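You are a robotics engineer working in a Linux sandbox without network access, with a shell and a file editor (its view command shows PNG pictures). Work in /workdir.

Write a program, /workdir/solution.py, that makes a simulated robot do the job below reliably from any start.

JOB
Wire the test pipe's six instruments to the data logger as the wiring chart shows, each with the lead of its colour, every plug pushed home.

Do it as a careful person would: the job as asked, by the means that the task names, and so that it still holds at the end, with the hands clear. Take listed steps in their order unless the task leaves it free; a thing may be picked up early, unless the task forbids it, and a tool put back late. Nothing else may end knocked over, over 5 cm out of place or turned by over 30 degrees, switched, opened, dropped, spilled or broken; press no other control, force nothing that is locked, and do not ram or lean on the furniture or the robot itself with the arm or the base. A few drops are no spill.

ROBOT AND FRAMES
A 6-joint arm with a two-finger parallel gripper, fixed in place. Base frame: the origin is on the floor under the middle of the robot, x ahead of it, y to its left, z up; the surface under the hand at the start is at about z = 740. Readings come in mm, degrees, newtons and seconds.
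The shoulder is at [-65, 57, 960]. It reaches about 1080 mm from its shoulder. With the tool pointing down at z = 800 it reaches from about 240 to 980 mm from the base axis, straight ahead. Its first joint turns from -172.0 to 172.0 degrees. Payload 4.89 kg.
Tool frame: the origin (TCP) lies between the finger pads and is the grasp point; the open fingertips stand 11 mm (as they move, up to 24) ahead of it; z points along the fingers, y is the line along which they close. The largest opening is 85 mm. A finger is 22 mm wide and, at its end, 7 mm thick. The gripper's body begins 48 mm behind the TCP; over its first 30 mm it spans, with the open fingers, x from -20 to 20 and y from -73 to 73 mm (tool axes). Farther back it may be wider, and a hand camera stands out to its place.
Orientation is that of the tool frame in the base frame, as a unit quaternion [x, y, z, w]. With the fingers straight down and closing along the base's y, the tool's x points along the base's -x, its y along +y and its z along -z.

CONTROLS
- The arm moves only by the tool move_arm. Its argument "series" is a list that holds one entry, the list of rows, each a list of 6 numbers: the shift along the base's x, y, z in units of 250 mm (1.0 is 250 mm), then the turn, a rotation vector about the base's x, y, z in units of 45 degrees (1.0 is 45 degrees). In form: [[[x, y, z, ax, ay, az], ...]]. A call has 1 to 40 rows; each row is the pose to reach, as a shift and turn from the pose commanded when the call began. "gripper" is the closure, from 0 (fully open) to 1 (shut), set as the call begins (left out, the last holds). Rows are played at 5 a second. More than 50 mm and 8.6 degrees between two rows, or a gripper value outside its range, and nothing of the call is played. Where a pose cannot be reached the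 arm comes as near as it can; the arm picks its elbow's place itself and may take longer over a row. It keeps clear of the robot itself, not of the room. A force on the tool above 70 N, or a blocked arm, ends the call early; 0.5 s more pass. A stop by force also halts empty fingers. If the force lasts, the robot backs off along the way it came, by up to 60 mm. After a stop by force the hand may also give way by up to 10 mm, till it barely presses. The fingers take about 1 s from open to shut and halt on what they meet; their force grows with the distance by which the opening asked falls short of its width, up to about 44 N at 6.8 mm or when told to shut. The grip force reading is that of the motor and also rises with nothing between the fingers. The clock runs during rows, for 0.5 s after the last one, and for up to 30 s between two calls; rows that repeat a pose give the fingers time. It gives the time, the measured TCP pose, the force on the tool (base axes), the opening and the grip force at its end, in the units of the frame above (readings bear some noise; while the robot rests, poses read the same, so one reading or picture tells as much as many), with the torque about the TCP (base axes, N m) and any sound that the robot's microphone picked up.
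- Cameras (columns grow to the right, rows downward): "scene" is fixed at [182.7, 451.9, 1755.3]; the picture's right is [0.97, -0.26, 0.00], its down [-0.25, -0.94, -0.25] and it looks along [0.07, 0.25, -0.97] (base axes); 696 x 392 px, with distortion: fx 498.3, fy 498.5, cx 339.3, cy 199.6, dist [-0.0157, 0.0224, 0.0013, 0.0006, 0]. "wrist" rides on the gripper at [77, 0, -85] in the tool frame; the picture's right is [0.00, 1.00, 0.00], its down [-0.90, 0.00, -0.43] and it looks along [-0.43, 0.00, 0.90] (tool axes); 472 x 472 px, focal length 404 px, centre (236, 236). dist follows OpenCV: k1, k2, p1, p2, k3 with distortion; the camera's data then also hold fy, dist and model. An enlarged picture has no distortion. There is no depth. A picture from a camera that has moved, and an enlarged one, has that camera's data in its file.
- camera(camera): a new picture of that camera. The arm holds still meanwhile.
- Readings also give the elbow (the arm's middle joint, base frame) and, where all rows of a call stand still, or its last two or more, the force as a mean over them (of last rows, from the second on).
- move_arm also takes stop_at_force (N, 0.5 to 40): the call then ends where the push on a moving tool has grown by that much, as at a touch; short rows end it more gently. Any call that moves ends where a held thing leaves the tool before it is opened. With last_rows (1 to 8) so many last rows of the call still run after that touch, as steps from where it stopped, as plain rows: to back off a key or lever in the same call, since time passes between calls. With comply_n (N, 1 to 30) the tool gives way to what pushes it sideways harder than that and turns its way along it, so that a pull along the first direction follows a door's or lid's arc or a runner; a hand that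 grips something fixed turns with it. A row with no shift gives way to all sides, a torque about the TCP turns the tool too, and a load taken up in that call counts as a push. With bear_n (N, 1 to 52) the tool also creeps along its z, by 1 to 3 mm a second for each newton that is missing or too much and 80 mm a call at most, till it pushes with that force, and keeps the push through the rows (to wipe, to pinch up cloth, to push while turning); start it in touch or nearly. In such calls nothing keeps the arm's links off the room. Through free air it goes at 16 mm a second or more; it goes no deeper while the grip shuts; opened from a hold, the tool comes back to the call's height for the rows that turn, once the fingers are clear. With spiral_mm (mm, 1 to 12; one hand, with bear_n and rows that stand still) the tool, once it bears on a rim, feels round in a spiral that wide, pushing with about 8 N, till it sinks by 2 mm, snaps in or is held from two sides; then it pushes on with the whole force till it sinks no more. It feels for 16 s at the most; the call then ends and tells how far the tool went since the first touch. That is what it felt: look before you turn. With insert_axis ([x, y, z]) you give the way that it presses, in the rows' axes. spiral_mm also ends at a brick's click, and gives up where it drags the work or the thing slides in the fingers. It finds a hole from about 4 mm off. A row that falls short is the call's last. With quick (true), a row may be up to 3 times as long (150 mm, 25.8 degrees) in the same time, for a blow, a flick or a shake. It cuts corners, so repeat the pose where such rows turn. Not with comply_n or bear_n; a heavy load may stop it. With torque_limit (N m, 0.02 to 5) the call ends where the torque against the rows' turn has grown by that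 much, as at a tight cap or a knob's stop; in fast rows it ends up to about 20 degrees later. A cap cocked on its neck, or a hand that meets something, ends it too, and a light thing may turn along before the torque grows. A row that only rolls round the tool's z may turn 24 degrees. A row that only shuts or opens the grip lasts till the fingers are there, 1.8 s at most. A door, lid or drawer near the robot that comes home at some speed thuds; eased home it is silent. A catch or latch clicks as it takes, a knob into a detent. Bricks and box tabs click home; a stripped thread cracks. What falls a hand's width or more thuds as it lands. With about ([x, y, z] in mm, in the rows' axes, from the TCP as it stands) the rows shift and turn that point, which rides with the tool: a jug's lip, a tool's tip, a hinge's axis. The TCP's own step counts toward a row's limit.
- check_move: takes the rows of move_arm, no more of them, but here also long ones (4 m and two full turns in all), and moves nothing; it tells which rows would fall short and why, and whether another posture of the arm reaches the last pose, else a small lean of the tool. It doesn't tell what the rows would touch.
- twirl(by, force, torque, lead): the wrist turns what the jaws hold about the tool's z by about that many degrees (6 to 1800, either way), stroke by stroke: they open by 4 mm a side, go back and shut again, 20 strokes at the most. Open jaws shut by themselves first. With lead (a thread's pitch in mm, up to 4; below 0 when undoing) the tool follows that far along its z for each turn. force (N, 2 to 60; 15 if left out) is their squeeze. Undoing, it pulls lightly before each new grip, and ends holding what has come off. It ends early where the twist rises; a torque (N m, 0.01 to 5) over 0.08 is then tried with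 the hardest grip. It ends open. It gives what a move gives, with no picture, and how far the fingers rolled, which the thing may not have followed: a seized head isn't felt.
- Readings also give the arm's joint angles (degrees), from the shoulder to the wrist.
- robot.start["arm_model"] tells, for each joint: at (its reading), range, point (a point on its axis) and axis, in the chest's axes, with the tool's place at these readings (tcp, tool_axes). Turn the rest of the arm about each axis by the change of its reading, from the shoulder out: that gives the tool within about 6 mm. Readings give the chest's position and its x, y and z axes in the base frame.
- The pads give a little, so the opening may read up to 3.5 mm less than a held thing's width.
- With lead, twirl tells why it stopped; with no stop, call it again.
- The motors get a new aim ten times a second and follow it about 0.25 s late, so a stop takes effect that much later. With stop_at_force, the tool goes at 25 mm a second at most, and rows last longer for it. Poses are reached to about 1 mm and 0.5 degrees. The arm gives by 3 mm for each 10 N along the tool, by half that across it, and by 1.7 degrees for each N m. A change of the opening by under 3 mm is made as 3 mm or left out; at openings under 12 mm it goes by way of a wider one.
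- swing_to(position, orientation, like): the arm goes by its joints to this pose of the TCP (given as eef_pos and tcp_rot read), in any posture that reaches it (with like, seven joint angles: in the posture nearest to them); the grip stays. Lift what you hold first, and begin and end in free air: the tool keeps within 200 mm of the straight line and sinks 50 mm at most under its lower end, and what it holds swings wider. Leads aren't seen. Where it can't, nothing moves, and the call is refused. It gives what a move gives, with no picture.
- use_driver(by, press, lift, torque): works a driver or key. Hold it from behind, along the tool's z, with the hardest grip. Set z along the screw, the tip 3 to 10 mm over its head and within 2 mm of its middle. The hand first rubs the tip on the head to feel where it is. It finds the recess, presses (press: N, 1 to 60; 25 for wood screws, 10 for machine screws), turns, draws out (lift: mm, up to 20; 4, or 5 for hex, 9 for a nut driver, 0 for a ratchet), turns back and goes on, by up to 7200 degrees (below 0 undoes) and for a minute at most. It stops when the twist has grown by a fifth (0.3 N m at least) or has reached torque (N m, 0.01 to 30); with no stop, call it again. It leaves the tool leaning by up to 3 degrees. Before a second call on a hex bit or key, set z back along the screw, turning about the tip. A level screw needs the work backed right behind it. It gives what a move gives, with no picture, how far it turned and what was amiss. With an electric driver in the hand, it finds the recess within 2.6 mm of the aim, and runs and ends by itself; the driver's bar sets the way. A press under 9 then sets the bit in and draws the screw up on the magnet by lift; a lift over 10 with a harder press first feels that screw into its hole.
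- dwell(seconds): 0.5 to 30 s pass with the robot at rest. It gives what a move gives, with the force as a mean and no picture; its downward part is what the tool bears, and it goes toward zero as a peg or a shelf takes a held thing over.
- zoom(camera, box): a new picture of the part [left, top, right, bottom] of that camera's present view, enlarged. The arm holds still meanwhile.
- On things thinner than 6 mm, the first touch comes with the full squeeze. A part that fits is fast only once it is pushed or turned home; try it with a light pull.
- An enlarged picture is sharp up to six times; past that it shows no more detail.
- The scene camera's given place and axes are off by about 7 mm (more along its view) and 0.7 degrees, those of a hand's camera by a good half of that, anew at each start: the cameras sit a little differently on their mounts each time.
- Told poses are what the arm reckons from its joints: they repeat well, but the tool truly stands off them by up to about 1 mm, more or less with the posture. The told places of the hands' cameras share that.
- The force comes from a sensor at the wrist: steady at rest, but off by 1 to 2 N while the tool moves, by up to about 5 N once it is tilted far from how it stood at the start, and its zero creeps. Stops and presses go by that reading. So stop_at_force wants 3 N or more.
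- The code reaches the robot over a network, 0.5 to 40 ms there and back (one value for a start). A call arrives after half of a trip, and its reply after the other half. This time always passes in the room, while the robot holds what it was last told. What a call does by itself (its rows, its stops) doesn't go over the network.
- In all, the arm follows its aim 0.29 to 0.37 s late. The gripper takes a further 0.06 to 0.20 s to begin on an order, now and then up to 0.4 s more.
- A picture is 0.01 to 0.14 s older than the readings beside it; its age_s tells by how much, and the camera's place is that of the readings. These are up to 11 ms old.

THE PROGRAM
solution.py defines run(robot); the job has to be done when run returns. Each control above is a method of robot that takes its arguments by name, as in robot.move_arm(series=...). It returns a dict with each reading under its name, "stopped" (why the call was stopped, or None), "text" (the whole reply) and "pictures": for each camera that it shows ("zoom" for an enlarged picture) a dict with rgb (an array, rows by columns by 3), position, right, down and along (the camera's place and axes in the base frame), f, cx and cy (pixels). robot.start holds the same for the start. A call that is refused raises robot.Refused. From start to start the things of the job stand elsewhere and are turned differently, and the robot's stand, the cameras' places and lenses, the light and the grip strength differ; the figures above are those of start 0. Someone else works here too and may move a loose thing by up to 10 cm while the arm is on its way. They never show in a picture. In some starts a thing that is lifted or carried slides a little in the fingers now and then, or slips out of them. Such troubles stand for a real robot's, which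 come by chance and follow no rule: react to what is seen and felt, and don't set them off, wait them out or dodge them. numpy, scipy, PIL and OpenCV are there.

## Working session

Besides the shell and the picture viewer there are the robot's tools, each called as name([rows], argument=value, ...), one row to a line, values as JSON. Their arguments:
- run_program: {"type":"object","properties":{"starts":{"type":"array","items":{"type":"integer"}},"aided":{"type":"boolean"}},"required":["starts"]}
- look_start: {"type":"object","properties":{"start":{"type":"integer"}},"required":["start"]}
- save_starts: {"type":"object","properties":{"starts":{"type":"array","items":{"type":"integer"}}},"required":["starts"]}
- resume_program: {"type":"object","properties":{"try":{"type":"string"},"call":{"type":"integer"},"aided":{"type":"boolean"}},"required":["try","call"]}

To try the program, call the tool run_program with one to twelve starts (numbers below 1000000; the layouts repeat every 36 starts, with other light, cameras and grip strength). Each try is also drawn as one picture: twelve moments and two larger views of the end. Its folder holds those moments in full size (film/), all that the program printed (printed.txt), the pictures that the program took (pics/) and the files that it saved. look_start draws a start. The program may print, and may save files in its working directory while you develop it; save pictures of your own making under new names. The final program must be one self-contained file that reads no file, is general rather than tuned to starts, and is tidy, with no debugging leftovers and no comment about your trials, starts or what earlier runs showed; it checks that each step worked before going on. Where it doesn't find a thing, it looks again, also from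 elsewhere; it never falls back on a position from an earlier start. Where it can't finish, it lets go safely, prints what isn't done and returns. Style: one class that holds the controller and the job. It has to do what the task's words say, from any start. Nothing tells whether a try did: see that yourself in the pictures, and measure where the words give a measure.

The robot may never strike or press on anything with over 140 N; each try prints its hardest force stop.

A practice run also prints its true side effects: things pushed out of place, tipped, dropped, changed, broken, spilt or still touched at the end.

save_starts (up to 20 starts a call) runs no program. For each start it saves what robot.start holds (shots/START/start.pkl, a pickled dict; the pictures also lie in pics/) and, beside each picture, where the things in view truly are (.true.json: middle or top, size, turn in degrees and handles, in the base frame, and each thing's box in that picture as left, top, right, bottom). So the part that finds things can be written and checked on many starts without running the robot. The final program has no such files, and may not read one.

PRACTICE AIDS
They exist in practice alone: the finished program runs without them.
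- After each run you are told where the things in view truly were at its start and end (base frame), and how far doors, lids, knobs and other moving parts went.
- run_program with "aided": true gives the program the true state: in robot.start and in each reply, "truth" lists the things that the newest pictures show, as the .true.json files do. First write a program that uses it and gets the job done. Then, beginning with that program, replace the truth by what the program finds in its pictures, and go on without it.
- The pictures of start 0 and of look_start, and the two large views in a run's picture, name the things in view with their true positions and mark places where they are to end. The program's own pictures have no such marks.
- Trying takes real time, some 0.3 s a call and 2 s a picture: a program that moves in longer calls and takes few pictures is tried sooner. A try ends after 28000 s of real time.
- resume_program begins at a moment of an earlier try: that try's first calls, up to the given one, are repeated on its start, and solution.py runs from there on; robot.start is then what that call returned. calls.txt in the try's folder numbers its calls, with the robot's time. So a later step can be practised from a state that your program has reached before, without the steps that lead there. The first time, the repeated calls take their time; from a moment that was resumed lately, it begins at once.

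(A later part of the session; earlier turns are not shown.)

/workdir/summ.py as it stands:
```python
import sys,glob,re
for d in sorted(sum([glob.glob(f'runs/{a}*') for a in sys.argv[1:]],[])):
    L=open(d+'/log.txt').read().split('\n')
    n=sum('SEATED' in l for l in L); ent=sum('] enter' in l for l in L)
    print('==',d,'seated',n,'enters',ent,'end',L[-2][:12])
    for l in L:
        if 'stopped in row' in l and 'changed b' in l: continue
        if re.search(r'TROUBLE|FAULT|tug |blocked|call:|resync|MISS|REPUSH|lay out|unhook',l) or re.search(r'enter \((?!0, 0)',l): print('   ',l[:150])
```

run_program(starts=[146,147,148,150,153,155,157,160,161,162,165,167])

```text
start 146: the program ran to its end; ended at 1022 s after 649 calls; force stops 0; side effects: none; picture: runs/039_start146/film.png
truly, at the start (base frame, mm): red lead middle [128.0, 681.0, 743.0]; red plug middle [196.0, 770.0, 746.0], turned -54.0 degrees; red plug middle [233.0, 718.0, 746.0], turned -54.0 degrees; yellow lead middle [317.0, 596.0, 743.0]; yellow plug middle [372.0, 695.0, 746.0], turned -45.0 degrees; yellow plug middle [417.0, 650.0, 746.0], turned -45.0 degrees; blue lead middle [246.0, 689.0, 744.0]; blue plug middle [298.0, 787.0, 746.0], turned -44.0 degrees; blue plug middle [344.0, 743.0, 746.0], turned -44.0 degrees; green lead middle [645.0, 318.0, 743.0]; green plug middle [645.0, 431.0, 746.0], turned -17.0 degrees; green plug middle [706.0, 413.0, 746.0], turned -17.0 degrees; orange lead middle [398.0, 483.0, 743.0]; orange plug middle [429.0, 590.0, 746.0], turned -33.0 degrees; orange plug middle [483.0, 556.0, 747.0], turned -36.0 degrees; white lead middle [443.0, 476.0, 744.0]
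truly, at the end (base frame, mm): red lead middle [260.0, 773.0, 763.0]; red plug middle [262.0, 913.0, 789.0], turned -45.0 degrees; red plug middle [393.0, 761.0, 776.0], turned -45.0 degrees; yellow lead middle [292.0, 737.0, 763.0]; yellow plug middle [306.0, 872.0, 789.0], turned -45.0 degrees; yellow plug middle [423.0, 734.0, 775.0], turned -45.0 degrees; blue lead middle [344.0, 691.0, 760.0]; blue plug middle [348.0, 829.0, 789.0], turned -45.0 degrees; blue plug middle [479.0, 677.0, 775.0], turned -45.0 degrees; green lead middle [463.0, 571.0, 762.0]; green plug middle [451.0, 705.0, 776.0], turned -45.0 degrees; green plug middle [603.0, 574.0, 789.0], turned -45.0 degrees; orange lead middle [511.0, 518.0, 764.0]; orange plug middle [506.0, 647.0, 776.0], turned -45.0 degrees; orange plug middle [644.0, 531.0, 789.0], turned -45.0 degrees; white lead middle [547.0, 486.0, 763.0]
all six instruments are wired

start 147: the program ran to its end; ended at 962 s after 601 calls; force stops 0; side effects: none; picture: runs/039_start147/film.png
truly, at the start (base frame, mm): red lead middle [59.0, 898.0, 743.0]; red plug middle [146.0, 967.0, 746.0], turned -68.0 degrees; red plug middle [170.0, 907.0, 746.0], turned -68.0 degrees; yellow lead middle [263.0, 639.0, 744.0]; yellow plug middle [324.0, 734.0, 747.0], turned -49.0 degrees; yellow plug middle [367.0, 685.0, 746.0], turned -50.0 degrees; blue lead middle [252.0, 706.0, 743.0]; blue plug middle [247.0, 819.0, 746.0], turned -14.0 degrees; blue plug middle [309.0, 804.0, 746.0], turned -14.0 degrees; green lead middle [430.0, 314.0, 743.0]; green plug middle [475.0, 417.0, 746.0], turned -40.0 degrees; green plug middle [524.0, 376.0, 746.0], turned -40.0 degrees; orange lead middle [359.0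, 543.0, 743.0]; orange plug middle [415.0, 638.0, 746.0], turned -48.0 degrees; orange plug middle [459.0, 591.0, 746.0], turned -48.0 degrees; white lead middle [446.0, 486.0, 743.0]
truly, at the end (base frame, mm): red lead middle [224.0, 810.0, 763.0]; red plug middle [227.0, 948.0, 789.0], turned -45.0 degrees; red plug middle [357.0, 796.0, 776.0], turned -45.0 degrees; yellow lead middle [256.0, 772.0, 762.0]; yellow plug middle [271.0, 907.0, 789.0], turned -45.0 degrees; yellow plug middle [387.0, 769.0, 775.0], turned -45.0 degrees; blue lead middle [309.0, 725.0, 763.0]; blue plug middle [313.0, 865.0, 789.0], turned -45.0 degrees; blue plug middle [444.0, 712.0, 776.0], turned -45.0 degrees; green lead middle [426.0, 606.0, 766.0]; green plug middle [415.0, 741.0, 776.0], turned -45.0 degrees; green plug middle [568.0, 610.0, 789.0], turned -45.0 degrees; orange lead middle [475.0, 554.0, 762.0]; orange plug middle [471.0, 683.0, 776.0], turned -45.0 degrees; orange plug middle [608.0, 566.0, 789.0], turned -46.0 degrees; white lead middle [511.0, 521.0, 765.0]
all six instruments are wired

start 148: the program ran to its end; ended at 1045 s after 650 calls; force stops 0; side effects: none; picture: runs/039_start148/film.png
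truly, at the start (base frame, mm): red lead middle [152.0, 838.0, 743.0]; red plug middle [254.0, 882.0, 746.0], turned -83.0 degrees; red plug middle [262.0, 819.0, 746.0], turned -83.0 degrees; yellow lead middle [294.0, 654.0, 743.0]; yellow plug middle [351.0, 752.0, 746.0], turned -47.0 degrees; yellow plug middle [395.0, 705.0, 746.0], turned -47.0 degrees; blue lead middle [219.0, 643.0, 744.0]; blue plug middle [284.0, 735.0, 746.0], turned -52.0 degrees; blue plug middle [323.0, 684.0, 746.0], turned -52.0 degrees; green lead middle [659.0, 262.0, 743.0]; green plug middle [666.0, 374.0, 746.0], turned -20.0 degrees; green plug middle [726.0, 352.0, 746.0], turned -20.0 degrees; orange lead middle [393.0, 461.0, 743.0]; orange plug middle [417.0, 569.0, 746.0], turned -29.0 degrees; orange plug middle [473.0, 538.0, 746.0], turned -29.0 degrees; white lead middle [530.0, 394.0, 743.0]
truly, at the end (base frame, mm): red lead middle [294.0, 739.0, 762.0]; red plug middle [297.0, 877.0, 789.0], turned -45.0 degrees; red plug middle [428.0, 725.0, 776.0], turned -45.0 degrees; yellow lead middle [328.0, 701.0, 764.0]; yellow plug middle [341.0, 836.0, 789.0], turned -45.0 degrees; yellow plug middle [458.0, 699.0, 776.0], turned -45.0 degrees; blue lead middle [380.0, 654.0, 764.0]; blue plug middle [383.0, 794.0, 789.0], turned -45.0 degrees; blue plug middle [514.0, 642.0, 776.0], turned -45.0 degrees; green lead middle [498.0, 536.0, 763.0]; green plug middle [486.0, 670.0, 776.0], turned -45.0 degrees; green plug middle [638.0, 539.0, 789.0], turned -45.0 degrees; orange lead middle [546.0, 483.0, 762.0]; orange plug middle [541.0, 612.0, 776.0], turned -45.0 degrees; orange plug middle [679.0, 496.0, 789.0], turned -45.0 degrees; white lead middle [582.0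, 450.0, 767.0]
setback: the green plug sits badly in the fingers
all six instruments are wired

start 150: the program ran to its end; ended at 1140 s after 717 calls; force stops 0; side effects: none; picture: runs/039_start150/film.png
truly, at the start (base frame, mm): red lead middle [531.0, 629.0, 743.0]; red plug middle [641.0, 647.0, 746.0], turned -97.0 degrees; red plug middle [633.0, 584.0, 746.0], turned -97.0 degrees; yellow lead middle [497.0, 315.0, 745.0]; yellow plug middle [595.0, 386.0, 746.0], turned -69.0 degrees; yellow plug middle [595.0, 327.0, 746.0], turned -57.0 degrees; blue lead middle [538.0, 469.0, 743.0]; blue plug middle [644.0, 509.0, 746.0], turned -86.0 degrees; blue plug middle [648.0, 445.0, 746.0], turned -86.0 degrees; green lead middle [601.0, 1.0, 743.0]; green plug middle [711.0, -21.0, 746.0], turned -118.0 degrees; green plug middle [682.0, -78.0, 746.0], turned -118.0 degrees; orange lead middle [568.0, 249.0, 744.0]; orange plug middle [677.0, 269.0, 746.0], turned -94.0 degrees; orange plug middle [671.0, 206.0, 746.0], turned -97.0 degrees; white lead middle [480.0, 112.0, 743.0]
truly, at the end (base frame, mm): red lead middle [631.0, 515.0, 763.0]; red plug middle [731.0, 610.0, 789.0], turned -90.0 degrees; red plug middle [716.0, 410.0, 776.0], turned -91.0 degrees; yellow lead middle [628.0, 463.0, 763.0]; yellow plug middle [733.0, 550.0, 789.0], turned -90.0 degrees; yellow plug middle [718.0, 370.0, 776.0], turned -90.0 degrees; blue lead middle [630.0, 393.0, 766.0]; blue plug middle [733.0, 490.0, 789.0], turned -90.0 degrees; blue plug middle [718.0, 290.0, 776.0], turned -90.0 degrees; green lead middle [630.0, 227.0, 764.0]; green plug middle [718.0, 330.0, 776.0], turned -90.0 degrees; green plug middle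 [733.0, 130.0, 789.0], turned -90.0 degrees; orange lead middle [628.0, 156.0, 763.0]; orange plug middle [716.0, 250.0, 776.0], turned -90.0 degrees; orange plug middle [731.0, 70.0, 789.0], turned -90.0 degrees; white lead middle [631.0, 106.0, 762.0]
setback: the orange cord is not where it was seen
setback: the yellow plug does not go into port 2
all six instruments are wired

start 153: the program ran to its end; ended at 1100 s after 685 calls; force stops 0; side effects: none; picture: runs/039_start153/film.png
truly, at the start (base frame, mm): red lead middle [117.0, 887.0, 743.0]; red plug middle [201.0, 960.0, 746.0], turned -66.0 degrees; red plug middle [227.0, 902.0, 746.0], turned -66.0 degrees; yellow lead middle [295.0, 596.0, 743.0]; yellow plug middle [346.0, 679.0, 746.0], turned -40.0 degrees; yellow plug middle [395.0, 638.0, 746.0], turned -40.0 degrees; blue lead middle [177.0, 592.0, 743.0]; blue plug middle [263.0, 665.0, 746.0], turned -67.0 degrees; blue plug middle [288.0, 606.0, 747.0], turned -66.0 degrees; green lead middle [650.0, 320.0, 743.0]; green plug middle [662.0, 432.0, 746.0], turned -22.0 degrees; green plug middle [721.0, 408.0, 746.0], turned -22.0 degrees; orange lead middle [435.0, 512.0, 743.0]; orange plug middle [459.0, 620.0, 746.0], turned -29.0 degrees; orange plug middle [515.0, 589.0, 746.0], turned -29.0 degrees; white lead middle [476.0, 368.0, 743.0]
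truly, at the end (base frame, mm): red lead middle [259.0, 774.0, 763.0]; red plug middle [262.0, 913.0, 789.0], turned -45.0 degrees; red plug middle [393.0, 761.0, 776.0], turned -45.0 degrees; yellow lead middle [289.0, 750.0, 765.0]; yellow plug middle [306.0, 872.0, 789.0], turned -45.0 degrees; yellow plug middle [423.0, 734.0, 776.0], turned -45.0 degrees; blue lead middle [344.0, 689.0, 763.0]; blue plug middle [348.0, 829.0, 789.0], turned -45.0 degrees; blue plug middle [479.0, 677.0, 776.0], turned -45.0 degrees; green lead middle [463.0, 571.0, 764.0]; green plug middle [451.0, 705.0, 776.0], turned -45.0 degrees; green plug middle [603.0, 574.0, 789.0], turned -45.0 degrees; orange lead middle [511.0, 519.0, 762.0]; orange plug middle [506.0, 648.0, 776.0], turned -45.0 degrees; orange plug middle [644.0, 531.0, 789.0], turned -45.0 degrees; white lead middle [551.0, 484.0, 762.0]
setback: the red plug does not go into inlet pressure
all six instruments are wired

start 155: the program ran to its end; ended at 994 s after 638 calls; force stops 0; side effects: none; picture: runs/039_start155/film.png
truly, at the start (base frame, mm): red lead middle [491.0, 520.0, 743.0]; red plug middle [571.0, 597.0, 746.0], turned -63.0 degrees; red plug middle [600.0, 540.0, 746.0], turned -63.0 degrees; yellow lead middle [566.0, 258.0, 743.0]; yellow plug middle [641.0, 343.0, 746.0], turned -58.0 degrees; yellow plug middle [675.0, 288.0, 746.0], turned -58.0 degrees; blue lead middle [454.0, 370.0, 743.0]; blue plug middle [567.0, 376.0, 746.0], turned -104.0 degrees; blue plug middle [551.0, 311.0, 747.0], turned -105.0 degrees; green lead middle [531.0, -125.0, 743.0]; green plug middle [618.0, -54.0, 746.0], turned -67.0 degrees; green plug middle [643.0,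 -113.0, 746.0], turned -67.0 degrees; orange lead middle [523.0, 238.0, 744.0]; orange plug middle [633.0, 223.0, 747.0], turned -114.0 degrees; orange plug middle [606.0, 165.0, 746.0], turned -115.0 degrees; white lead middle [531.0, 51.0, 743.0]
truly, at the end (base frame, mm): red lead middle [631.0, 464.0, 762.0]; red plug middle [731.0, 560.0, 789.0], turned -90.0 degrees; red plug middle [716.0, 360.0, 776.0], turned -90.0 degrees; yellow lead middle [628.0, 415.0, 763.0]; yellow plug middle [733.0, 500.0, 789.0], turned -90.0 degrees; yellow plug middle [718.0, 320.0, 776.0], turned -90.0 degrees; blue lead middle [631.0, 345.0, 763.0]; blue plug middle [733.0, 440.0, 789.0], turned -90.0 degrees; blue plug middle [718.0, 240.0, 776.0], turned -90.0 degrees; green lead middle [630.0, 176.0, 763.0]; green plug middle [717.0, 280.0, 775.0], turned -90.0 degrees; green plug middle [733.0, 80.0, 789.0], turned -90.0 degrees; orange lead middle [628.0, 105.0, 762.0]; orange plug middle [716.0, 200.0, 776.0], turned -90.0 degrees; orange plug middle [731.0, 20.0, 789.0], turned -90.0 degrees; white lead middle [629.0, 57.0, 767.0]
all six instruments are wired

start 157: the program ran to its end; ended at 992 s after 608 calls; force stops 0; side effects: none; picture: runs/039_start157/film.png
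truly, at the start (base frame, mm): red lead middle [51.0, 671.0, 743.0]; red plug middle [105.0, 768.0, 746.0], turned -46.0 degrees; red plug middle [149.0, 722.0, 746.0], turned -46.0 degrees; yellow lead middle [295.0, 576.0, 743.0]; yellow plug middle [332.0, 683.0, 746.0], turned -36.0 degrees; yellow plug middle [384.0, 646.0, 746.0], turned -36.0 degrees; blue lead middle [149.0, 591.0, 743.0]; blue plug middle [209.0, 686.0, 746.0], turned -49.0 degrees; blue plug middle [251.0, 638.0, 746.0], turned -49.0 degrees; green lead middle [508.0, 357.0, 743.0]; green plug middle [585.0, 440.0, 746.0], turned -59.0 degrees; green plug middle [618.0, 385.0, 746.0], turned -59.0 degrees; orange lead middle [343.0, 456.0, 744.0]; orange plug middle [368.0, 563.0, 746.0], turned -28.0 degrees; orange plug middle [424.0, 533.0, 747.0], turned -33.0 degrees; white lead middle [390.0, 447.0, 743.0]
truly, at the end (base frame, mm): red lead middle [224.0, 739.0, 762.0]; red plug middle [227.0, 877.0, 789.0], turned -45.0 degrees; red plug middle [358.0, 725.0, 776.0], turned -45.0 degrees; yellow lead middle [257.0, 701.0, 763.0]; yellow plug middle [271.0, 836.0, 789.0], turned -45.0 degrees; yellow plug middle [387.0, 699.0, 776.0], turned -45.0 degrees; blue lead middle [309.0, 654.0, 763.0]; blue plug middle [313.0, 794.0, 789.0], turned -45.0 degrees; blue plug middle [444.0, 642.0, 776.0], turned -45.0 degrees; green lead middle [427.0, 535.0, 763.0]; green plug middle [416.0, 670.0, 776.0], turned -45.0 degrees; green plug middle [567.0, 539.0, 788.0], turned -45.0 degrees; orange lead middle [476.0, 483.0, 761.0]; orange plug middle [470.0, 612.0, 775.0], turned -45.0 degrees; orange plug middle [609.0, 496.0, 789.0], turned -45.0 degrees; white lead middle [512.0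, 450.0, 765.0]
all six instruments are wired

start 160: the program ran to its end; ended at 1063 s after 658 calls; force stops 0; side effects: none; picture: runs/039_start160/film.png
truly, at the start (base frame, mm): red lead middle [140.0, 740.0, 743.0]; red plug middle [120.0, 849.0, 746.0], turned -6.0 degrees; red plug middle [184.0, 842.0, 746.0], turned -6.0 degrees; yellow lead middle [286.0, 541.0, 744.0]; yellow plug middle [299.0, 657.0, 746.0], turned -19.0 degrees; yellow plug middle [353.0, 627.0, 746.0], turned -19.0 degrees; blue lead middle [230.0, 660.0, 743.0]; blue plug middle [253.0, 770.0, 746.0], turned -29.0 degrees; blue plug middle [310.0, 740.0, 746.0], turned -29.0 degrees; green lead middle [509.0, 317.0, 743.0]; green plug middle [602.0, 381.0, 746.0], turned -72.0 degrees; green plug middle [622.0, 320.0, 746.0], turned -72.0 degrees; orange lead middle [323.0, 511.0, 764.0]; orange plug middle [409.0, 562.0, 750.0], turned -149.0 degrees; orange plug middle [435.0, 503.0, 746.0], turned 105.0 degrees; white lead middle [418.0, 385.0, 743.0]
truly, at the end (base frame, mm): red lead middle [224.0, 739.0, 763.0]; red plug middle [227.0, 877.0, 790.0], turned -45.0 degrees; red plug middle [358.0, 725.0, 776.0], turned -45.0 degrees; yellow lead middle [258.0, 700.0, 764.0]; yellow plug middle [271.0, 836.0, 789.0], turned -45.0 degrees; yellow plug middle [387.0, 699.0, 776.0], turned -45.0 degrees; blue lead middle [308.0, 654.0, 763.0]; blue plug middle [313.0, 794.0, 789.0], turned -45.0 degrees; blue plug middle [444.0, 642.0, 776.0], turned -45.0 degrees; green lead middle [429.0, 534.0, 761.0]; green plug middle [415.0, 670.0, 776.0], turned -45.0 degrees; green plug middle [567.0, 539.0, 789.0], turned -45.0 degrees; orange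 lead middle [484.0, 490.0, 776.0]; orange plug middle [471.0, 611.0, 776.0], turned 138.0 degrees; orange plug middle [608.0, 496.0, 788.0], turned 134.0 degrees; white lead middle [512.0, 451.0, 763.0]
all six instruments are wired

start 161: the program ran to its end; ended at 1004 s after 634 calls; force stops 0; side effects: none; picture: runs/039_start161/film.png
truly, at the start (base frame, mm): red lead middle [48.0, 749.0, 743.0]; red plug middle [145.0, 804.0, 746.0], turned -77.0 degrees; red plug middle [158.0, 742.0, 746.0], turned -77.0 degrees; yellow lead middle [275.0, 587.0, 743.0]; yellow plug middle [338.0, 680.0, 746.0], turned -49.0 degrees; yellow plug middle [379.0, 632.0, 746.0], turned -49.0 degrees; blue lead middle [215.0, 528.0, 744.0]; blue plug middle [246.0, 638.0, 746.0], turned -30.0 degrees; blue plug middle [292.0, 605.0, 747.0], turned -28.0 degrees; green lead middle [634.0, 317.0, 743.0]; green plug middle [628.0, 429.0, 746.0], turned -13.0 degrees; green plug middle [690.0, 415.0, 746.0], turned -13.0 degrees; orange lead middle [327.0, 475.0, 743.0]; orange plug middle [403.0, 556.0, 746.0], turned -60.0 degrees; orange plug middle [435.0, 501.0, 746.0], turned -60.0 degrees; white lead middle [460.0, 346.0, 743.0]
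truly, at the end (base frame, mm): red lead middle [224.0, 739.0, 762.0]; red plug middle [227.0, 877.0, 789.0], turned -45.0 degrees; red plug middle [358.0, 725.0, 776.0], turned -45.0 degrees; yellow lead middle [257.0, 701.0, 764.0]; yellow plug middle [271.0, 836.0, 789.0], turned -45.0 degrees; yellow plug middle [387.0, 699.0, 776.0], turned -45.0 degrees; blue lead middle [309.0, 654.0, 763.0]; blue plug middle [313.0, 794.0, 789.0], turned -45.0 degrees; blue plug middle [444.0, 642.0, 776.0], turned -45.0 degrees; green lead middle [427.0, 535.0, 763.0]; green plug middle [415.0, 670.0, 776.0], turned -45.0 degrees; green plug middle [568.0, 539.0, 789.0], turned -45.0 degrees; orange lead middle [476.0, 483.0, 762.0]; orange plug middle [471.0, 612.0, 776.0], turned -45.0 degrees; orange plug middle [609.0, 495.0, 789.0], turned -45.0 degrees; white lead middle [511.0, 450.0, 767.0]
all six instruments are wired

start 162: the program ran to its end; ended at 1092 s after 685 calls; force stops 0; side effects: none; picture: runs/039_start162/film.png
truly, at the start (base frame, mm): red lead middle [223.0, 776.0, 743.0]; red plug middle [319.0, 831.0, 746.0], turned -77.0 degrees; red plug middle [334.0, 769.0, 746.0], turned -77.0 degrees; yellow lead middle [317.0, 631.0, 743.0]; yellow plug middle [379.0, 726.0, 746.0], turned -49.0 degrees; yellow plug middle [420.0, 678.0, 746.0], turned -50.0 degrees; blue lead middle [219.0, 582.0, 744.0]; blue plug middle [267.0, 685.0, 746.0], turned -43.0 degrees; blue plug middle [315.0, 642.0, 747.0], turned -42.0 degrees; green lead middle [533.0, 345.0, 743.0]; green plug middle [621.0, 416.0, 746.0], turned -68.0 degrees; green plug middle [645.0, 357.0, 746.0], turned -68.0 degrees; orange lead middle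 [397.0, 483.0, 743.0]; orange plug middle [406.0, 594.0, 746.0], turned -21.0 degrees; orange plug middle [466.0, 571.0, 746.0], turned -21.0 degrees; white lead middle [469.0, 421.0, 743.0]
truly, at the end (base frame, mm): red lead middle [259.0, 775.0, 762.0]; red plug middle [262.0, 913.0, 789.0], turned -45.0 degrees; red plug middle [393.0, 761.0, 776.0], turned -45.0 degrees; yellow lead middle [292.0, 737.0, 763.0]; yellow plug middle [306.0, 872.0, 789.0], turned -45.0 degrees; yellow plug middle [423.0, 734.0, 776.0], turned -45.0 degrees; blue lead middle [344.0, 690.0, 763.0]; blue plug middle [348.0, 829.0, 789.0], turned -45.0 degrees; blue plug middle [479.0, 677.0, 776.0], turned -45.0 degrees; green lead middle [463.0, 572.0, 760.0]; green plug middle [451.0, 705.0, 776.0], turned -45.0 degrees; green plug middle [603.0, 575.0, 789.0], turned -45.0 degrees; orange lead middle [511.0, 519.0, 763.0]; orange plug middle [506.0, 647.0, 776.0], turned -45.0 degrees; orange plug middle [644.0, 531.0, 789.0], turned -45.0 degrees; white lead middle [551.0, 484.0, 763.0]
all six instruments are wired

start 165: the program ran to its end; ended at 963 s after 624 calls; force stops 0; side effects: none; picture: runs/039_start165/film.png
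truly, at the start (base frame, mm): red lead middle [25.0, 766.0, 743.0]; red plug middle [84.0, 861.0, 746.0], turned -49.0 degrees; red plug middle [126.0, 813.0, 746.0], turned -49.0 degrees; yellow lead middle [212.0, 664.0, 749.0]; yellow plug middle [298.0, 733.0, 746.0], turned -67.0 degrees; yellow plug middle [323.0, 674.0, 746.0], turned -67.0 degrees; blue lead middle [174.0, 607.0, 743.0]; blue plug middle [157.0, 718.0, 746.0], turned -8.0 degrees; blue plug middle [220.0, 709.0, 746.0], turned -8.0 degrees; green lead middle [485.0, 365.0, 743.0]; green plug middle [534.0, 466.0, 746.0], turned -43.0 degrees; green plug middle [581.0, 422.0, 746.0], turned -43.0 degrees; orange lead middle [326.0, 513.0, 743.0]; orange plug middle [360.0, 619.0, 746.0], turned -33.0 degrees; orange plug middle [412.0, 583.0, 746.0], turned -39.0 degrees; white lead middle [392.0, 413.0, 743.0]
truly, at the end (base frame, mm): red lead middle [189.0, 774.0, 763.0]; red plug middle [191.0, 913.0, 789.0], turned -45.0 degrees; red plug middle [322.0, 761.0, 776.0], turned -45.0 degrees; yellow lead middle [221.0, 738.0, 766.0]; yellow plug middle [235.0, 872.0, 789.0], turned -45.0 degrees; yellow plug middle [352.0, 734.0, 776.0], turned -45.0 degrees; blue lead middle [273.0, 689.0, 763.0]; blue plug middle [277.0, 829.0, 789.0], turned -45.0 degrees; blue plug middle [408.0, 677.0, 776.0], turned -45.0 degrees; green lead middle [391.0, 571.0, 766.0]; green plug middle [380.0, 705.0, 776.0], turned -45.0 degrees; green plug middle [532.0, 575.0, 789.0], turned -45.0 degrees; orange lead middle [441.0, 518.0, 762.0]; orange plug middle [435.0, 647.0, 776.0], turned -45.0 degrees; orange plug middle [573.0, 531.0, 789.0], turned -45.0 degrees; white lead middle [476.0, 486.0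, 765.0]
all six instruments are wired

start 167: the program ran to its end; ended at 1027 s after 639 calls; force stops 0; side effects: none; picture: runs/039_start167/film.png
truly, at the start (base frame, mm): red lead middle [76.0, 845.0, 743.0]; red plug middle [61.0, 955.0, 746.0], turned -9.0 degrees; red plug middle [124.0, 945.0, 746.0], turned -9.0 degrees; yellow lead middle [199.0, 644.0, 743.0]; yellow plug middle [264.0, 736.0, 746.0], turned -52.0 degrees; yellow plug middle [304.0, 686.0, 746.0], turned -51.0 degrees; blue lead middle [140.0, 592.0, 744.0]; blue plug middle [167.0, 701.0, 746.0], turned -32.0 degrees; blue plug middle [221.0, 671.0, 747.0], turned -31.0 degrees; green lead middle [452.0, 341.0, 743.0]; green plug middle [504.0, 441.0, 746.0], turned -44.0 degrees; green plug middle [550.0, 396.0, 746.0], turned -44.0 degrees; orange lead middle [289.0, 592.0, 743.0]; orange plug middle [366.0, 672.0, 746.0], turned -60.0 degrees; orange plug middle [397.0, 616.0, 746.0], turned -60.0 degrees; white lead middle [379.0, 530.0, 743.0]
truly, at the end (base frame, mm): red lead middle [153.0, 810.0, 763.0]; red plug middle [156.0, 948.0, 789.0], turned -45.0 degrees; red plug middle [287.0, 796.0, 776.0], turned -45.0 degrees; yellow lead middle [187.0, 771.0, 764.0]; yellow plug middle [200.0, 907.0, 789.0], turned -45.0 degrees; yellow plug middle [317.0, 769.0, 776.0], turned -45.0 degrees; blue lead middle [238.0, 725.0, 763.0]; blue plug middle [242.0, 865.0, 789.0], turned -45.0 degrees; blue plug middle [373.0, 713.0, 776.0], turned -45.0 degrees; green lead middle [356.0, 606.0, 763.0]; green plug middle [345.0, 741.0, 776.0], turned -45.0 degrees; green plug middle [497.0, 610.0, 789.0], turned -45.0 degrees; orange lead middle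 [405.0, 554.0, 763.0]; orange plug middle [400.0, 683.0, 776.0], turned -45.0 degrees; orange plug middle [538.0, 566.0, 789.0], turned -45.0 degrees; white lead middle [441.0, 521.0, 762.0]
setback: the yellow cord is not where it was seen
all six instruments are wired
```

```bash
cd /workdir; python summ.py 039_ | cut -c1-150; for r in 150 153; do grep -B32 "TROUBLE (held)" runs/039_start$r/log.txt | grep -v -E "options|places" | cut -c1-110; done
```

```text
== runs/039_start146 seated 12 enters 12 end [1022 v136] 
    [55 v14] unhook orange white [ 139. -243.    2.] -27 151 136 -25 0.0
== runs/039_start147 seated 12 enters 12 end [962 v125] E
== runs/039_start148 seated 12 enters 12 end [1045 v136] 
    [448 v56] TROUBLE (held) the green plug sits badly in the fingers
    [459 v57] TROUBLE the green plug sits badly in the fingers
== runs/039_start150 seated 12 enters 16 end [1140 v151] 
    [51 v14] unhook orange yellow [  37. -229.    3.] 44 176 191 47 0.0
    [510 v68] TROUBLE the orange cord is not where it was seen
    [692 v89] TROUBLE (held) the yellow plug does not go into port 2
    [703 v90] TROUBLE the yellow plug does not go into port 2
== runs/039_start153 seated 12 enters 13 end [1100 v143] 
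    [299 v41] blocked inf
    [487 v63] TROUBLE (held) the red plug does not go into inlet pressure
    [498 v64] TROUBLE the red plug does not go into inlet pressure
== runs/039_start155 seated 12 enters 12 end [994 v129] E
== runs/039_start157 seated 12 enters 12 end [992 v129] E
== runs/039_start160 seated 12 enters 12 end [1063 v136] 
    [55 v14] unhook orange yellow [  21. -205.    3.] 54 116 101 52 0.0
== runs/039_start161 seated 12 enters 12 end [1004 v129] 
== runs/039_start162 seated 12 enters 15 end [1092 v144] 
    [340 v43] enter (0, 2) 1.7 [0.3 1.2] [  0.9 -12.4   1.1]
    [356 v45] enter (0, -2) 3.0 [0.3 0.2] [ 0.5 -8.9  5.9]
    [554 v72] blocked inf
    [596 v78] blocked inf
== runs/039_start165 seated 12 enters 12 end [963 v125] E
== runs/039_start167 seated 12 enters 12 end [1027 v133] 
    [589 v75] TROUBLE the yellow cord is not where it was seen
[626 v84] inspect yellow [ -28.9 -292.4    6.1] [-36.2   4.1  -0.2] 1.0 1.0
[632 v84] grasp [ -31.8 -289.1   30.4] 0.28 [-1.  -0.2 -0.1] [-1.  -0.1  0.2] 12.7 38.0
[649 v85] held [0.94 0.46 0.02] [-0.  -0.   0.2] 0.9
[649 v85] held [ 0.93  0.45 -0.  ] [-0.  -0.5  0.2] 0.9
[649 v85] jut 5.5
[654 v85] enter (0, 0) 4.7 [-0.1  1.1] [ 1.4 -7.3  2.6]
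[656 v85] push 2 4.3 [-0.   1.1] [  3.2 -20.    3.9] None
[658 v85] push 5 3.9 [-0.   1.2] [  4.  -26.7   7.3] None
[659 v85] push 8 3.7 [-0.1  1.3] [  5.1 -34.8   8.8] None
[663 v86] held [0.23 0.34 0.01] [-0.  -0.   0.5] 0.9
[663 v86] held [ 0.41  0.33 -0.27] [-0.  -0.8  0.5] 0.9
[663 v86] jut 5.7
[663 v86] tip 7
[668 v86] enter (0, 0) 1.6 [-0.   0.4] [  1.7 -13.6   4. ]
[670 v87] held [-0.11 -0.28 -0.01] [-0.   0.   0.7] 0.88
[670 v87] held [ 0.21 -0.28 -0.39] [-0.  -0.4  0.7] 0.88
[670 v87] jut 5.6
[670 v87] tip -7
[675 v87] enter (0, 0) 4.3 [ 0.3 -1.8] [ 0.6 -5.7 -3.2]
[678 v87] push 2 5.1 [-0.1 -1.8] [  2.1 -20.    3.8] None
[679 v87] push 5 3.9 [-0.2 -1.5] [  3.4 -26.3   4.4] None
[681 v87] push 8 2.5 [-0.2 -1.2] [  3.8 -31.2   5.9] None
[684 v88] held [-0.18 -0.04 -0.02] [-0.   0.   0.5] 0.9
[684 v88] held [ 0.29 -0.03 -0.48] [-0.   0.7  0.5] 0.92
[684 v88] jut 5.4
[684 v88] tip 14
[690 v88] enter (0, 0) 2.2 [-0.5  0. ] [  1.4 -12.    2.6]
[692 v89] held [ 0.01  0.23 -0.02] [-0.   0.   0.5] 0.87
[692 v89] held [ 0.53  0.26 -0.43] [-0.   1.6  0.5] 0.9
[692 v89] jut 5.4
[692 v89] TROUBLE (held) the yellow plug does not go into port 2
[363 v48] jut 4.0
[367 v48] enter (0, 0) 4.9 [-0.3  0.1] [ 0.6 -4.7  2.5]
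[370 v48] push 2 -0.0 [-0.3  0.2] [ 1.5 -9.9  3.6] snap
[371 v48] push 5 -0.7 [-0.4  0.4] [  1.5 -14.4   3.6] None
[373 v48] push 8 -0.7 [-0.5  0.5] [  3.5 -22.9   5.5] None
[373 v48] SEATED white port 6 False
[379 v49] seat port 6 [-0.5  -0.04  0.  ] 0.98
[398 v54] inspect red [-310.1 -236.6    6.4] [100.6   1.7   0.5] 1.0 1.0
[404 v54] grasp [-309.4 -241.    27.2] 0.02 [ 1.5 -1.   1.2] [ 1.3 -0.9  1.2] 12.7 27.6
[423 v55] held [1.36 0.5  0.03] [-0. -0. -0.] 0.86
[423 v55] held [ 1.33  0.48 -0.41] [-0.  -3.8 -0.1] 0.86
[423 v55] jut 6.3
[428 v55] enter (0, 0) 4.1 [-0.1 -0. ] [ 1.1 -7.8  4.2]
[429 v55] push 2 2.4 [-0.1  0.3] [  1.8 -15.4   5.5] None
[431 v55] push 5 -1.2 [-0.   0.3] [  1.6 -11.3   2.8] snap
[432 v55] push 8 -1.3 [-0.   0.4] [  2.9 -21.5   4.2] None
[432 v55] SEATED red port 1 False
[438 v56] seat port 1 [-0.69  0.09  0.01] 1.0
[459 v61] inspect red [-329.5 -208.7    6.1] [-172.     3.3   -0.5] 0.98 0.95
[466 v61] grasp [-321.2 -207.7   27.6] 0.02 [ 0.6 -0.9  2. ] [ 0.4 -0.9  2.1] 13.1 27.6
[479 v62] held [-3.67  0.27 -0.09] [-0.1  0.  -0.2] 0.81
[479 v62] held [-2.46  0.32 -2.34] [-0.1 -9.  -0.2] 0.87
[479 v62] jut 3.0
[479 v62] tip -7
[484 v62] enter (0, 0) 1.5 [-0.4 -1.1] [  4.3 -13.5   2.2]
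[487 v63] held [-0.5  -0.22 -0.02] [-0.1 -0.   0.2] 0.91
[487 v63] held [ 0.34 -0.18 -1.21] [-0.1 -1.7  0.2] 0.91
[487 v63] jut 2.5
[487 v63] TROUBLE (held) the red plug does not go into inlet pressure
```

```bash
cd /workdir && cat final.sh run_main.py && cat p2_bench.py p4_chart.py
```

```text
#!/bin/bash
cd /workdir
cat p0_head.py p1_motion.py p2_bench.py p3_see.py p4_chart.py p5_plan.py p6_act.py run_main.py | grep -v '#DBG' > ${1:-solution.py}
python - ${1:-solution.py} <<'PY'
import ast,sys,re
src=open(sys.argv[1]).read(); tree=ast.parse(src)
print('lines',src.count('\n'),'long',[i+1 for i,l in enumerate(src.split('\n')) if len(l)>120], 'blank runs',len(re.findall(r'\n\n\n    ',src)))
for fn in ast.walk(tree):
    if isinstance(fn,ast.FunctionDef):
        st={n.id for n in ast.walk(fn) if isinstance(n,ast.Name) and isinstance(n.ctx,ast.Store)}|{a.arg for a in fn.args.args}
        ld={n.id for n in ast.walk(fn) if isinstance(n,ast.Name) and isinstance(n.ctx,ast.Load)}
        if st-ld-{'_'}: print('unused in',fn.name,st-ld-{'_'})
        if len(re.findall(r'\b'+fn.name+r'\b',src))<2: print('never used',fn.name)
for name in set(re.findall(r'\b[A-Z][A-Z_]{2,}\b',src)):
    if len(re.findall(r'\b'+name+r'\b',src))<2 and ('.'+name) not in src: print('const',name)
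PY


def run(robot):
    Wiring(robot).work()
    # ---------------------------------------------------------------- finding the bench

    @staticmethod
    def bench_pattern():
        """Points on and round the pipe and logger, with how light and how coppery each should look."""
        points = []
        for x in range(-108, 109, 24):
            points += [(x, 28, 65, 0, 0), (x, 0, 22, 0, 0), (x, -28, 0, 0.8, 0)]
        for side in (-1, 1):
            for dx in (-10, 10):
                points += [(side * 180 + dx, 28, 63, 0, 0), (side * 180 + dx, 16, 42, 0, 0)]
                points += [(side * x + dx, y, 63, 0.9, 0) for x in (240, 300) for y in (30, 58)]
            for x in (180, 240, 300):
                points += [(side * x, -20, 0, 0.8, 0), (side * x, 24, 14, 0, 0)]
            points += [(side * 338, 58, 45, 0, 0), (side * 400, 40, 0, 0.8, 0), (side * 400, 0, 0, 0.8, 0)]
            points += [(side * x, 58, 38, 0.4, 1) for x in (352, 356)]
        return np.array(points, float)

    def bench_scores(self, view, image, poses):
        pattern = self.bench_pattern()
        wanted = pattern[:, 3] - pattern[:, 3].mean()
        scores = []
        for part in np.array_split(poses, len(poses) // 8000 + 1):
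            cos, sin = np.cos(np.radians(part[:, 2:])), np.sin(np.radians(part[:, 2:]))
            x = part[:, :1] + pattern[:, 0] * sin + pattern[:, 1] * cos
            y = part[:, 1:2] - pattern[:, 0] * cos + pattern[:, 1] * sin
            seen = self.sample(view, image, np.stack([x, y, np.broadcast_to(pattern[:, 2] + TABLE_Z, x.shape)], -1))
            valid = np.isfinite(seen[..., 0])
            light, copper = np.moveaxis(np.nan_to_num(seen), -1, 0)
            light = (light - light.sum(1, keepdims=True) / np.maximum(valid.sum(1, keepdims=True), 1)) * valid
            match = light @ wanted / np.linalg.norm(wanted) / np.sqrt((light ** 2).sum(1) + 0.01 * len(pattern))
            scores.append(match + 0.2 * copper @ pattern[:, 4] / pattern[:, 4].sum())
        return np.concatenate(scores)

    def bench_guesses(self, view):
        """The best matches of the bench in a view, as (score, (x, y, heading)), the best first."""
        rgb = view["rgb"] / np.median(view["rgb"], (0, 1))
        copper = cv2.dilate(np.clip((rgb[..., 0] - rgb[..., 2]) / 0.4, 0, 1), np.ones((3, 3)))
        image = np.dstack([np.minimum(rgb.mean(2), 1.2), copper]).astype(np.float32)
        hidden = self.unhidden(view) == 0
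        coarse, fine = (np.where(hidden[..., None], np.float32(np.nan), cv2.GaussianBlur(image, (0, 0), blur))
                        for blur in (2.0, 1.2))
        x, y, skew = (a.ravel() for a in np.meshgrid(*[np.arange(-1100, 1100, 16.0)] * 2, np.arange(-48, 49, 4.0)))
        uv = self.project(view, np.c_[x, y, np.full(len(x), TABLE_Z)])
        keep = (np.abs(np.hypot(x, y) - 750) < 300) & ((uv > 0) & (uv < image.shape[1::-1])).all(1)
        poses = np.c_[x, y, np.degrees(np.arctan2(y, x)) + skew][keep]
        if not len(poses):
            return []
        scores, guesses = self.bench_scores(view, coarse, poses), []
        near = np.stack(np.meshgrid(*[np.arange(-24, 25, 3.0)] * 2, np.arange(-5, 5.1)), -1).reshape(-1, 3)
        for _ in range(4):
            pose = poses[scores.argmax()]
            scores[np.hypot(*(poses[:, :2] - pose[:2]).T) < 60] = -1
            local = self.bench_scores(view, fine, pose + near)
            guesses.append((local.max(), tuple(pose + near[local.argmax()])))
        return sorted(guesses, reverse=True)

    def socket_matches(self, view, socket, reach):
        """How well the socket's look fits at each shift along its face, up to reach each way."""
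        half = np.array(socket.kind.hole) + 2.0
        x, z = np.meshgrid(*[np.arange(-round(h / GRAIN), round(h / GRAIN) + 1) * GRAIN for h in half])
        if socket.kind.round:
            edge = np.hypot(x, z) - socket.kind.hole[0]
        else:
            edge = np.maximum(np.abs(x) - socket.kind.hole[0], np.abs(z) - socket.kind.hole[1])
        look = np.where(edge < 0, 0.1, np.where(edge < 0.8, 0.7, 0.75 if socket.light else 0.22))
        x, z = np.meshgrid(*[np.arange(-(n // 2) - round(reach / GRAIN), n // 2 + round(reach / GRAIN) + 1) * GRAIN
                             for n in look.shape[::-1]])
        patch = self.sample(view, view["rgb"].mean(2), self.to_base(socket.place + np.stack([x, 0 * x, z], -1)))
        pixel = np.linalg.norm(self.to_base(socket.place) - view["pos"]) / view["f"][0]
        look = cv2.GaussianBlur(look.astype(np.float32), (0, 0), max(pixel / GRAIN, 1))
        unseen = cv2.matchTemplate(np.isnan(patch).astype(np.float32), np.ones_like(look), cv2.TM_CCORR) > 0.5
        return np.where(unseen, 0, cv2.matchTemplate(np.nan_to_num(patch), look, cv2.TM_CCOEFF_NORMED))

    @staticmethod
    def peak(scores):
        """The height of a map's peak and its shift from the map's middle."""
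        row, col = np.unravel_index(scores.argmax(), scores.shape)
        shift = np.array([col, row], float) - np.array(scores.shape[::-1]) // 2
        if 0 < row < len(scores) - 1 and 0 < col < scores.shape[1] - 1:
            for k, (a, b, c) in enumerate((scores[row, col - 1:col + 2], scores[row - 1:row + 2, col])):
                shift[k] += 0.5 * (a - c) / min(a - 2 * b + c, -1e-9)
            return scores[row, col], shift * GRAIN
        return 0.0, shift * GRAIN

    def sight_sockets(self, view, reach):
        """The sockets that a view shows, each with the pixel of its middle; they share one shift and one scale."""
        clear = cv2.erode(self.unhidden(view), np.ones((25, 25)), borderValue=0)
        sockets = [socket for socket in SOCKETS if self.sample(view, clear, self.to_base([[socket.place]]), 0) > 0.5]
        if len(sockets) < 2:
            return []
        maps = [self.socket_matches(view, socket, reach) for socket in sockets]
        blunt = [ndimage.maximum_filter(scores, 7) + 0.3 * scores for scores in maps]
        along = np.array([socket.place[0] for socket in sockets], float)
        options = []
        for scale in np.linspace(-1, 1, 25) * reach / 260:
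            slides = scale * (along - along.mean())
            height, shift = self.peak(sum(np.roll(scores, -round(slide / GRAIN), 1)
                                          for scores, slide in zip(blunt, slides)))
            options.append((height - abs(scale), np.c_[slides, 0 * slides] + shift))
        span, found = np.arange(len(maps[0])) * GRAIN - reach, []
        for socket, scores, (x, z) in zip(sockets, maps, max(options, key=lambda option: option[0])[1]):
            score, (x, z) = self.peak(scores - (np.hypot(span[None] - x, span[:, None] - z) > 3.5))
            if score > 0.62:
                found.append((socket, self.project(view, self.to_base(np.add(socket.place, (x, 0, z))))))
        return found

    def adjust(self, sightings):
        """Fits the bench's pose and the camera's mount to the sightings; returns their typical miss in pixels."""
        def misses(values):
            self.set_bench(*values[:4])
            errors = [self.project(self.remounted(view["told"], values[4:]), self.to_base(socket.place)) - pixel
                      for view, found in sightings for socket, pixel in found]
            return np.r_[np.ravel(errors), (values[2] - TABLE_Z) / 4, values[4:7] / 8, values[7:] / 0.8]

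        heading = np.degrees(np.arctan2(self.axes[1, 1], self.axes[0, 1]))
        fit = least_squares(misses, np.r_[self.origin, heading, self.mount], loss="soft_l1", f_scale=1.0)
        self.mount = fit.x[4:]
        return np.median(np.abs(misses(fit.x)[:-7]))

    def gauge_bench(self):
        """Looks at the sockets from several sides, which places both the bench and the camera on its mount."""
        sightings = []
        for place, yaw, pitch in (((0, -110, 150), 0, 38), ((-235, -70, 115), 0, 40), ((-70, -35, 115), -35, 12),
                                  ((0, -5, 120), 0, 0), ((70, -35, 115), 35, 12), ((235, -70, 115), 0, 40)):
            view = self.look_from(place, yaw, pitch)
            found = self.sight_sockets(view, (38, 32, 32, 14, 8, 8)[len(sightings)])
            if len(found) >= 2:
                sightings.append((view, found))
                miss = self.adjust(sightings)
                self.log("gauge", len(found), round(miss, 2), self.origin.round(1), self.mount.round(2))  #DBG
            elif not sightings:
                break
        if len(sightings) < 5 or miss > 1.5:
            raise Trouble("the sockets are not where the bench seemed to be")

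    def spot_bench(self, post, aim):
        """Turns the hand's camera from a high post toward a place; goes near only if the bench is surely there."""
        toward = aim - post[:2]
        self.set_bench(*aim, TABLE_Z, np.degrees(np.arctan2(toward[1], toward[0])))
        self.mount = np.zeros(6)
        place = self.to_bench(post) + (0, 100, 0)
        pitch = np.clip(np.degrees(np.arctan2(np.linalg.norm(toward), 480)) - 18, 0, 40)
        for least, stray in ((0.72, np.inf), (0.78, 80)):
            view = self.look_from(place, 0, pitch)
            score, (x, y, heading) = max(self.bench_guesses(view), default=(0, (0, 0, 0)))
            self.log("bench", np.round(aim), round(float(score), 2), np.round((x, y, heading)))  #DBG
            if score < least or np.hypot(x - self.origin[0], y - self.origin[1]) > stray:
                raise Trouble("the data logger is not in this view")
            self.set_bench(x, y, TABLE_Z, heading)
            place, pitch = (0, -270, 470), 18
        self.gauge_bench()
        self.balance(view)

    def find_bench(self):
        """Looks for the bench where the scene camera suggests, then all round."""
        scene = self.view_of(self.robot.start["pictures"]["scene"])
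        bearing = np.degrees(np.arctan2(self.pos[1], self.pos[0]))
        post = np.r_[self.pos[:2] * min(1.0, 500 / np.hypot(*self.pos[:2])), TABLE_Z + 470]
        aims = [np.array(pose[:2]) for score, pose in self.bench_guesses(scene) if score > 0.6][:2]
        aims += [self.turn(UP, bearing + swing)[:2, 0] * 800 for swing in (0, 25, -25, 50, -50)]
        for aim in aims:
            try:
                return self.spot_bench(post, aim)
            except Trouble as trouble:
                print(f"setback: {trouble}")
        raise Trouble("the data logger was not found")


    # ---------------------------------------------------------------- the wiring chart

    @staticmethod
    def line_misses(patch):
        """How unlike each lead's colour the line in a patch of the chart is (over 1: not that colour)."""
        pixels = patch.reshape(-1, 3)
        tint = pixels[np.ptp(pixels, axis=1).argsort()[-len(pixels) // 10:]].mean(0)
        hue, strength = cv2.cvtColor(tint[None, None], cv2.COLOR_RGB2HSV)[0, 0, 0], np.ptp(tint)
        return [np.hypot(((hue - middle + 180) % 360 - 180) / 30, 0.12 / max(strength, 0.01))
                for middle in HUES.values()] + [strength / 0.2]

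    def chart_plan(self, view):
        """Each colour's two sockets, from the lines that leave the chart's picture of the rig; None if unreadable."""
        x, slant = np.meshgrid(np.arange(-340.0, 340), np.arange(380.0, 70, -1))
        points = self.to_base(np.stack([x, 95 + 0.5 * slant, 0.866 * slant], -1))
        sheet = self.sample(view, self.balanced(view, 0.6)[1], points, 255.0)
        sheet /= np.median(sheet)
        dark = (sheet.max(2) < 0.72) & (np.ptp(sheet, axis=2) < 0.18)
        dark &= self.sample(view, self.unhidden(view), points, 0.0) > 0.5
        solid = ndimage.binary_closing(ndimage.binary_opening(dark, np.ones((4, 4))), np.ones((11, 11)))
        shapes, _ = cv2.findContours(solid.astype(np.uint8), cv2.RETR_EXTERNAL, cv2.CHAIN_APPROX_SIMPLE)
        for shape in sorted(shapes, key=cv2.contourArea, reverse=True)[:6]:
            corners = cv2.boxPoints(cv2.minAreaRect(shape))
            left, right = sorted(sorted(corners, key=lambda corner: corner[1])[2:], key=lambda corner: corner[0])
            along = (right - left) / LOGGER_WIDTH
            down, ends, worst = np.array([-along[1], along[0]]), {colour: [] for colour in COLOURS}, 0.0
            for sockets in (INSTRUMENTS, PORTS):
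                misses = []
                for socket in sockets:
                    u, v = np.meshgrid(socket.place[0] + np.arange(-14, 15), np.arange(14, 40))
                    spots = (left + right) / 2 + u[..., None] * along + v[..., None] * down
                    misses.append(self.line_misses(cv2.remap(sheet, spots.astype(np.float32), None, cv2.INTER_LINEAR)))
                for row, column in zip(*linear_sum_assignment(np.square(misses))):
                    ends[COLOURS[column]].append(sockets[row])
                    worst = max(worst, misses[row][column])
            self.log("chart", round(float(worst), 2))  #DBG
            if worst < 1 and all(instrument.kind == port.kind for instrument, port in ends.values()):
                return {colour: sorted(pair, key=lambda socket: socket.place[0]) for colour, pair in ends.items()}
        return None

    def read_chart(self):
        for place, yaw, pitch in (((0, -200, 290), 0, 48), ((0, -120, 300), 0, 40), ((-80, -200, 300), -12, 45),
                                  ((80, -200, 300), 12, 45), ((0, -280, 330), 0, 42)):
            self.plan = self.chart_plan(self.look_from(place, yaw, pitch))
            if self.plan:
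                return
        raise Trouble("the wiring chart could not be read")
```

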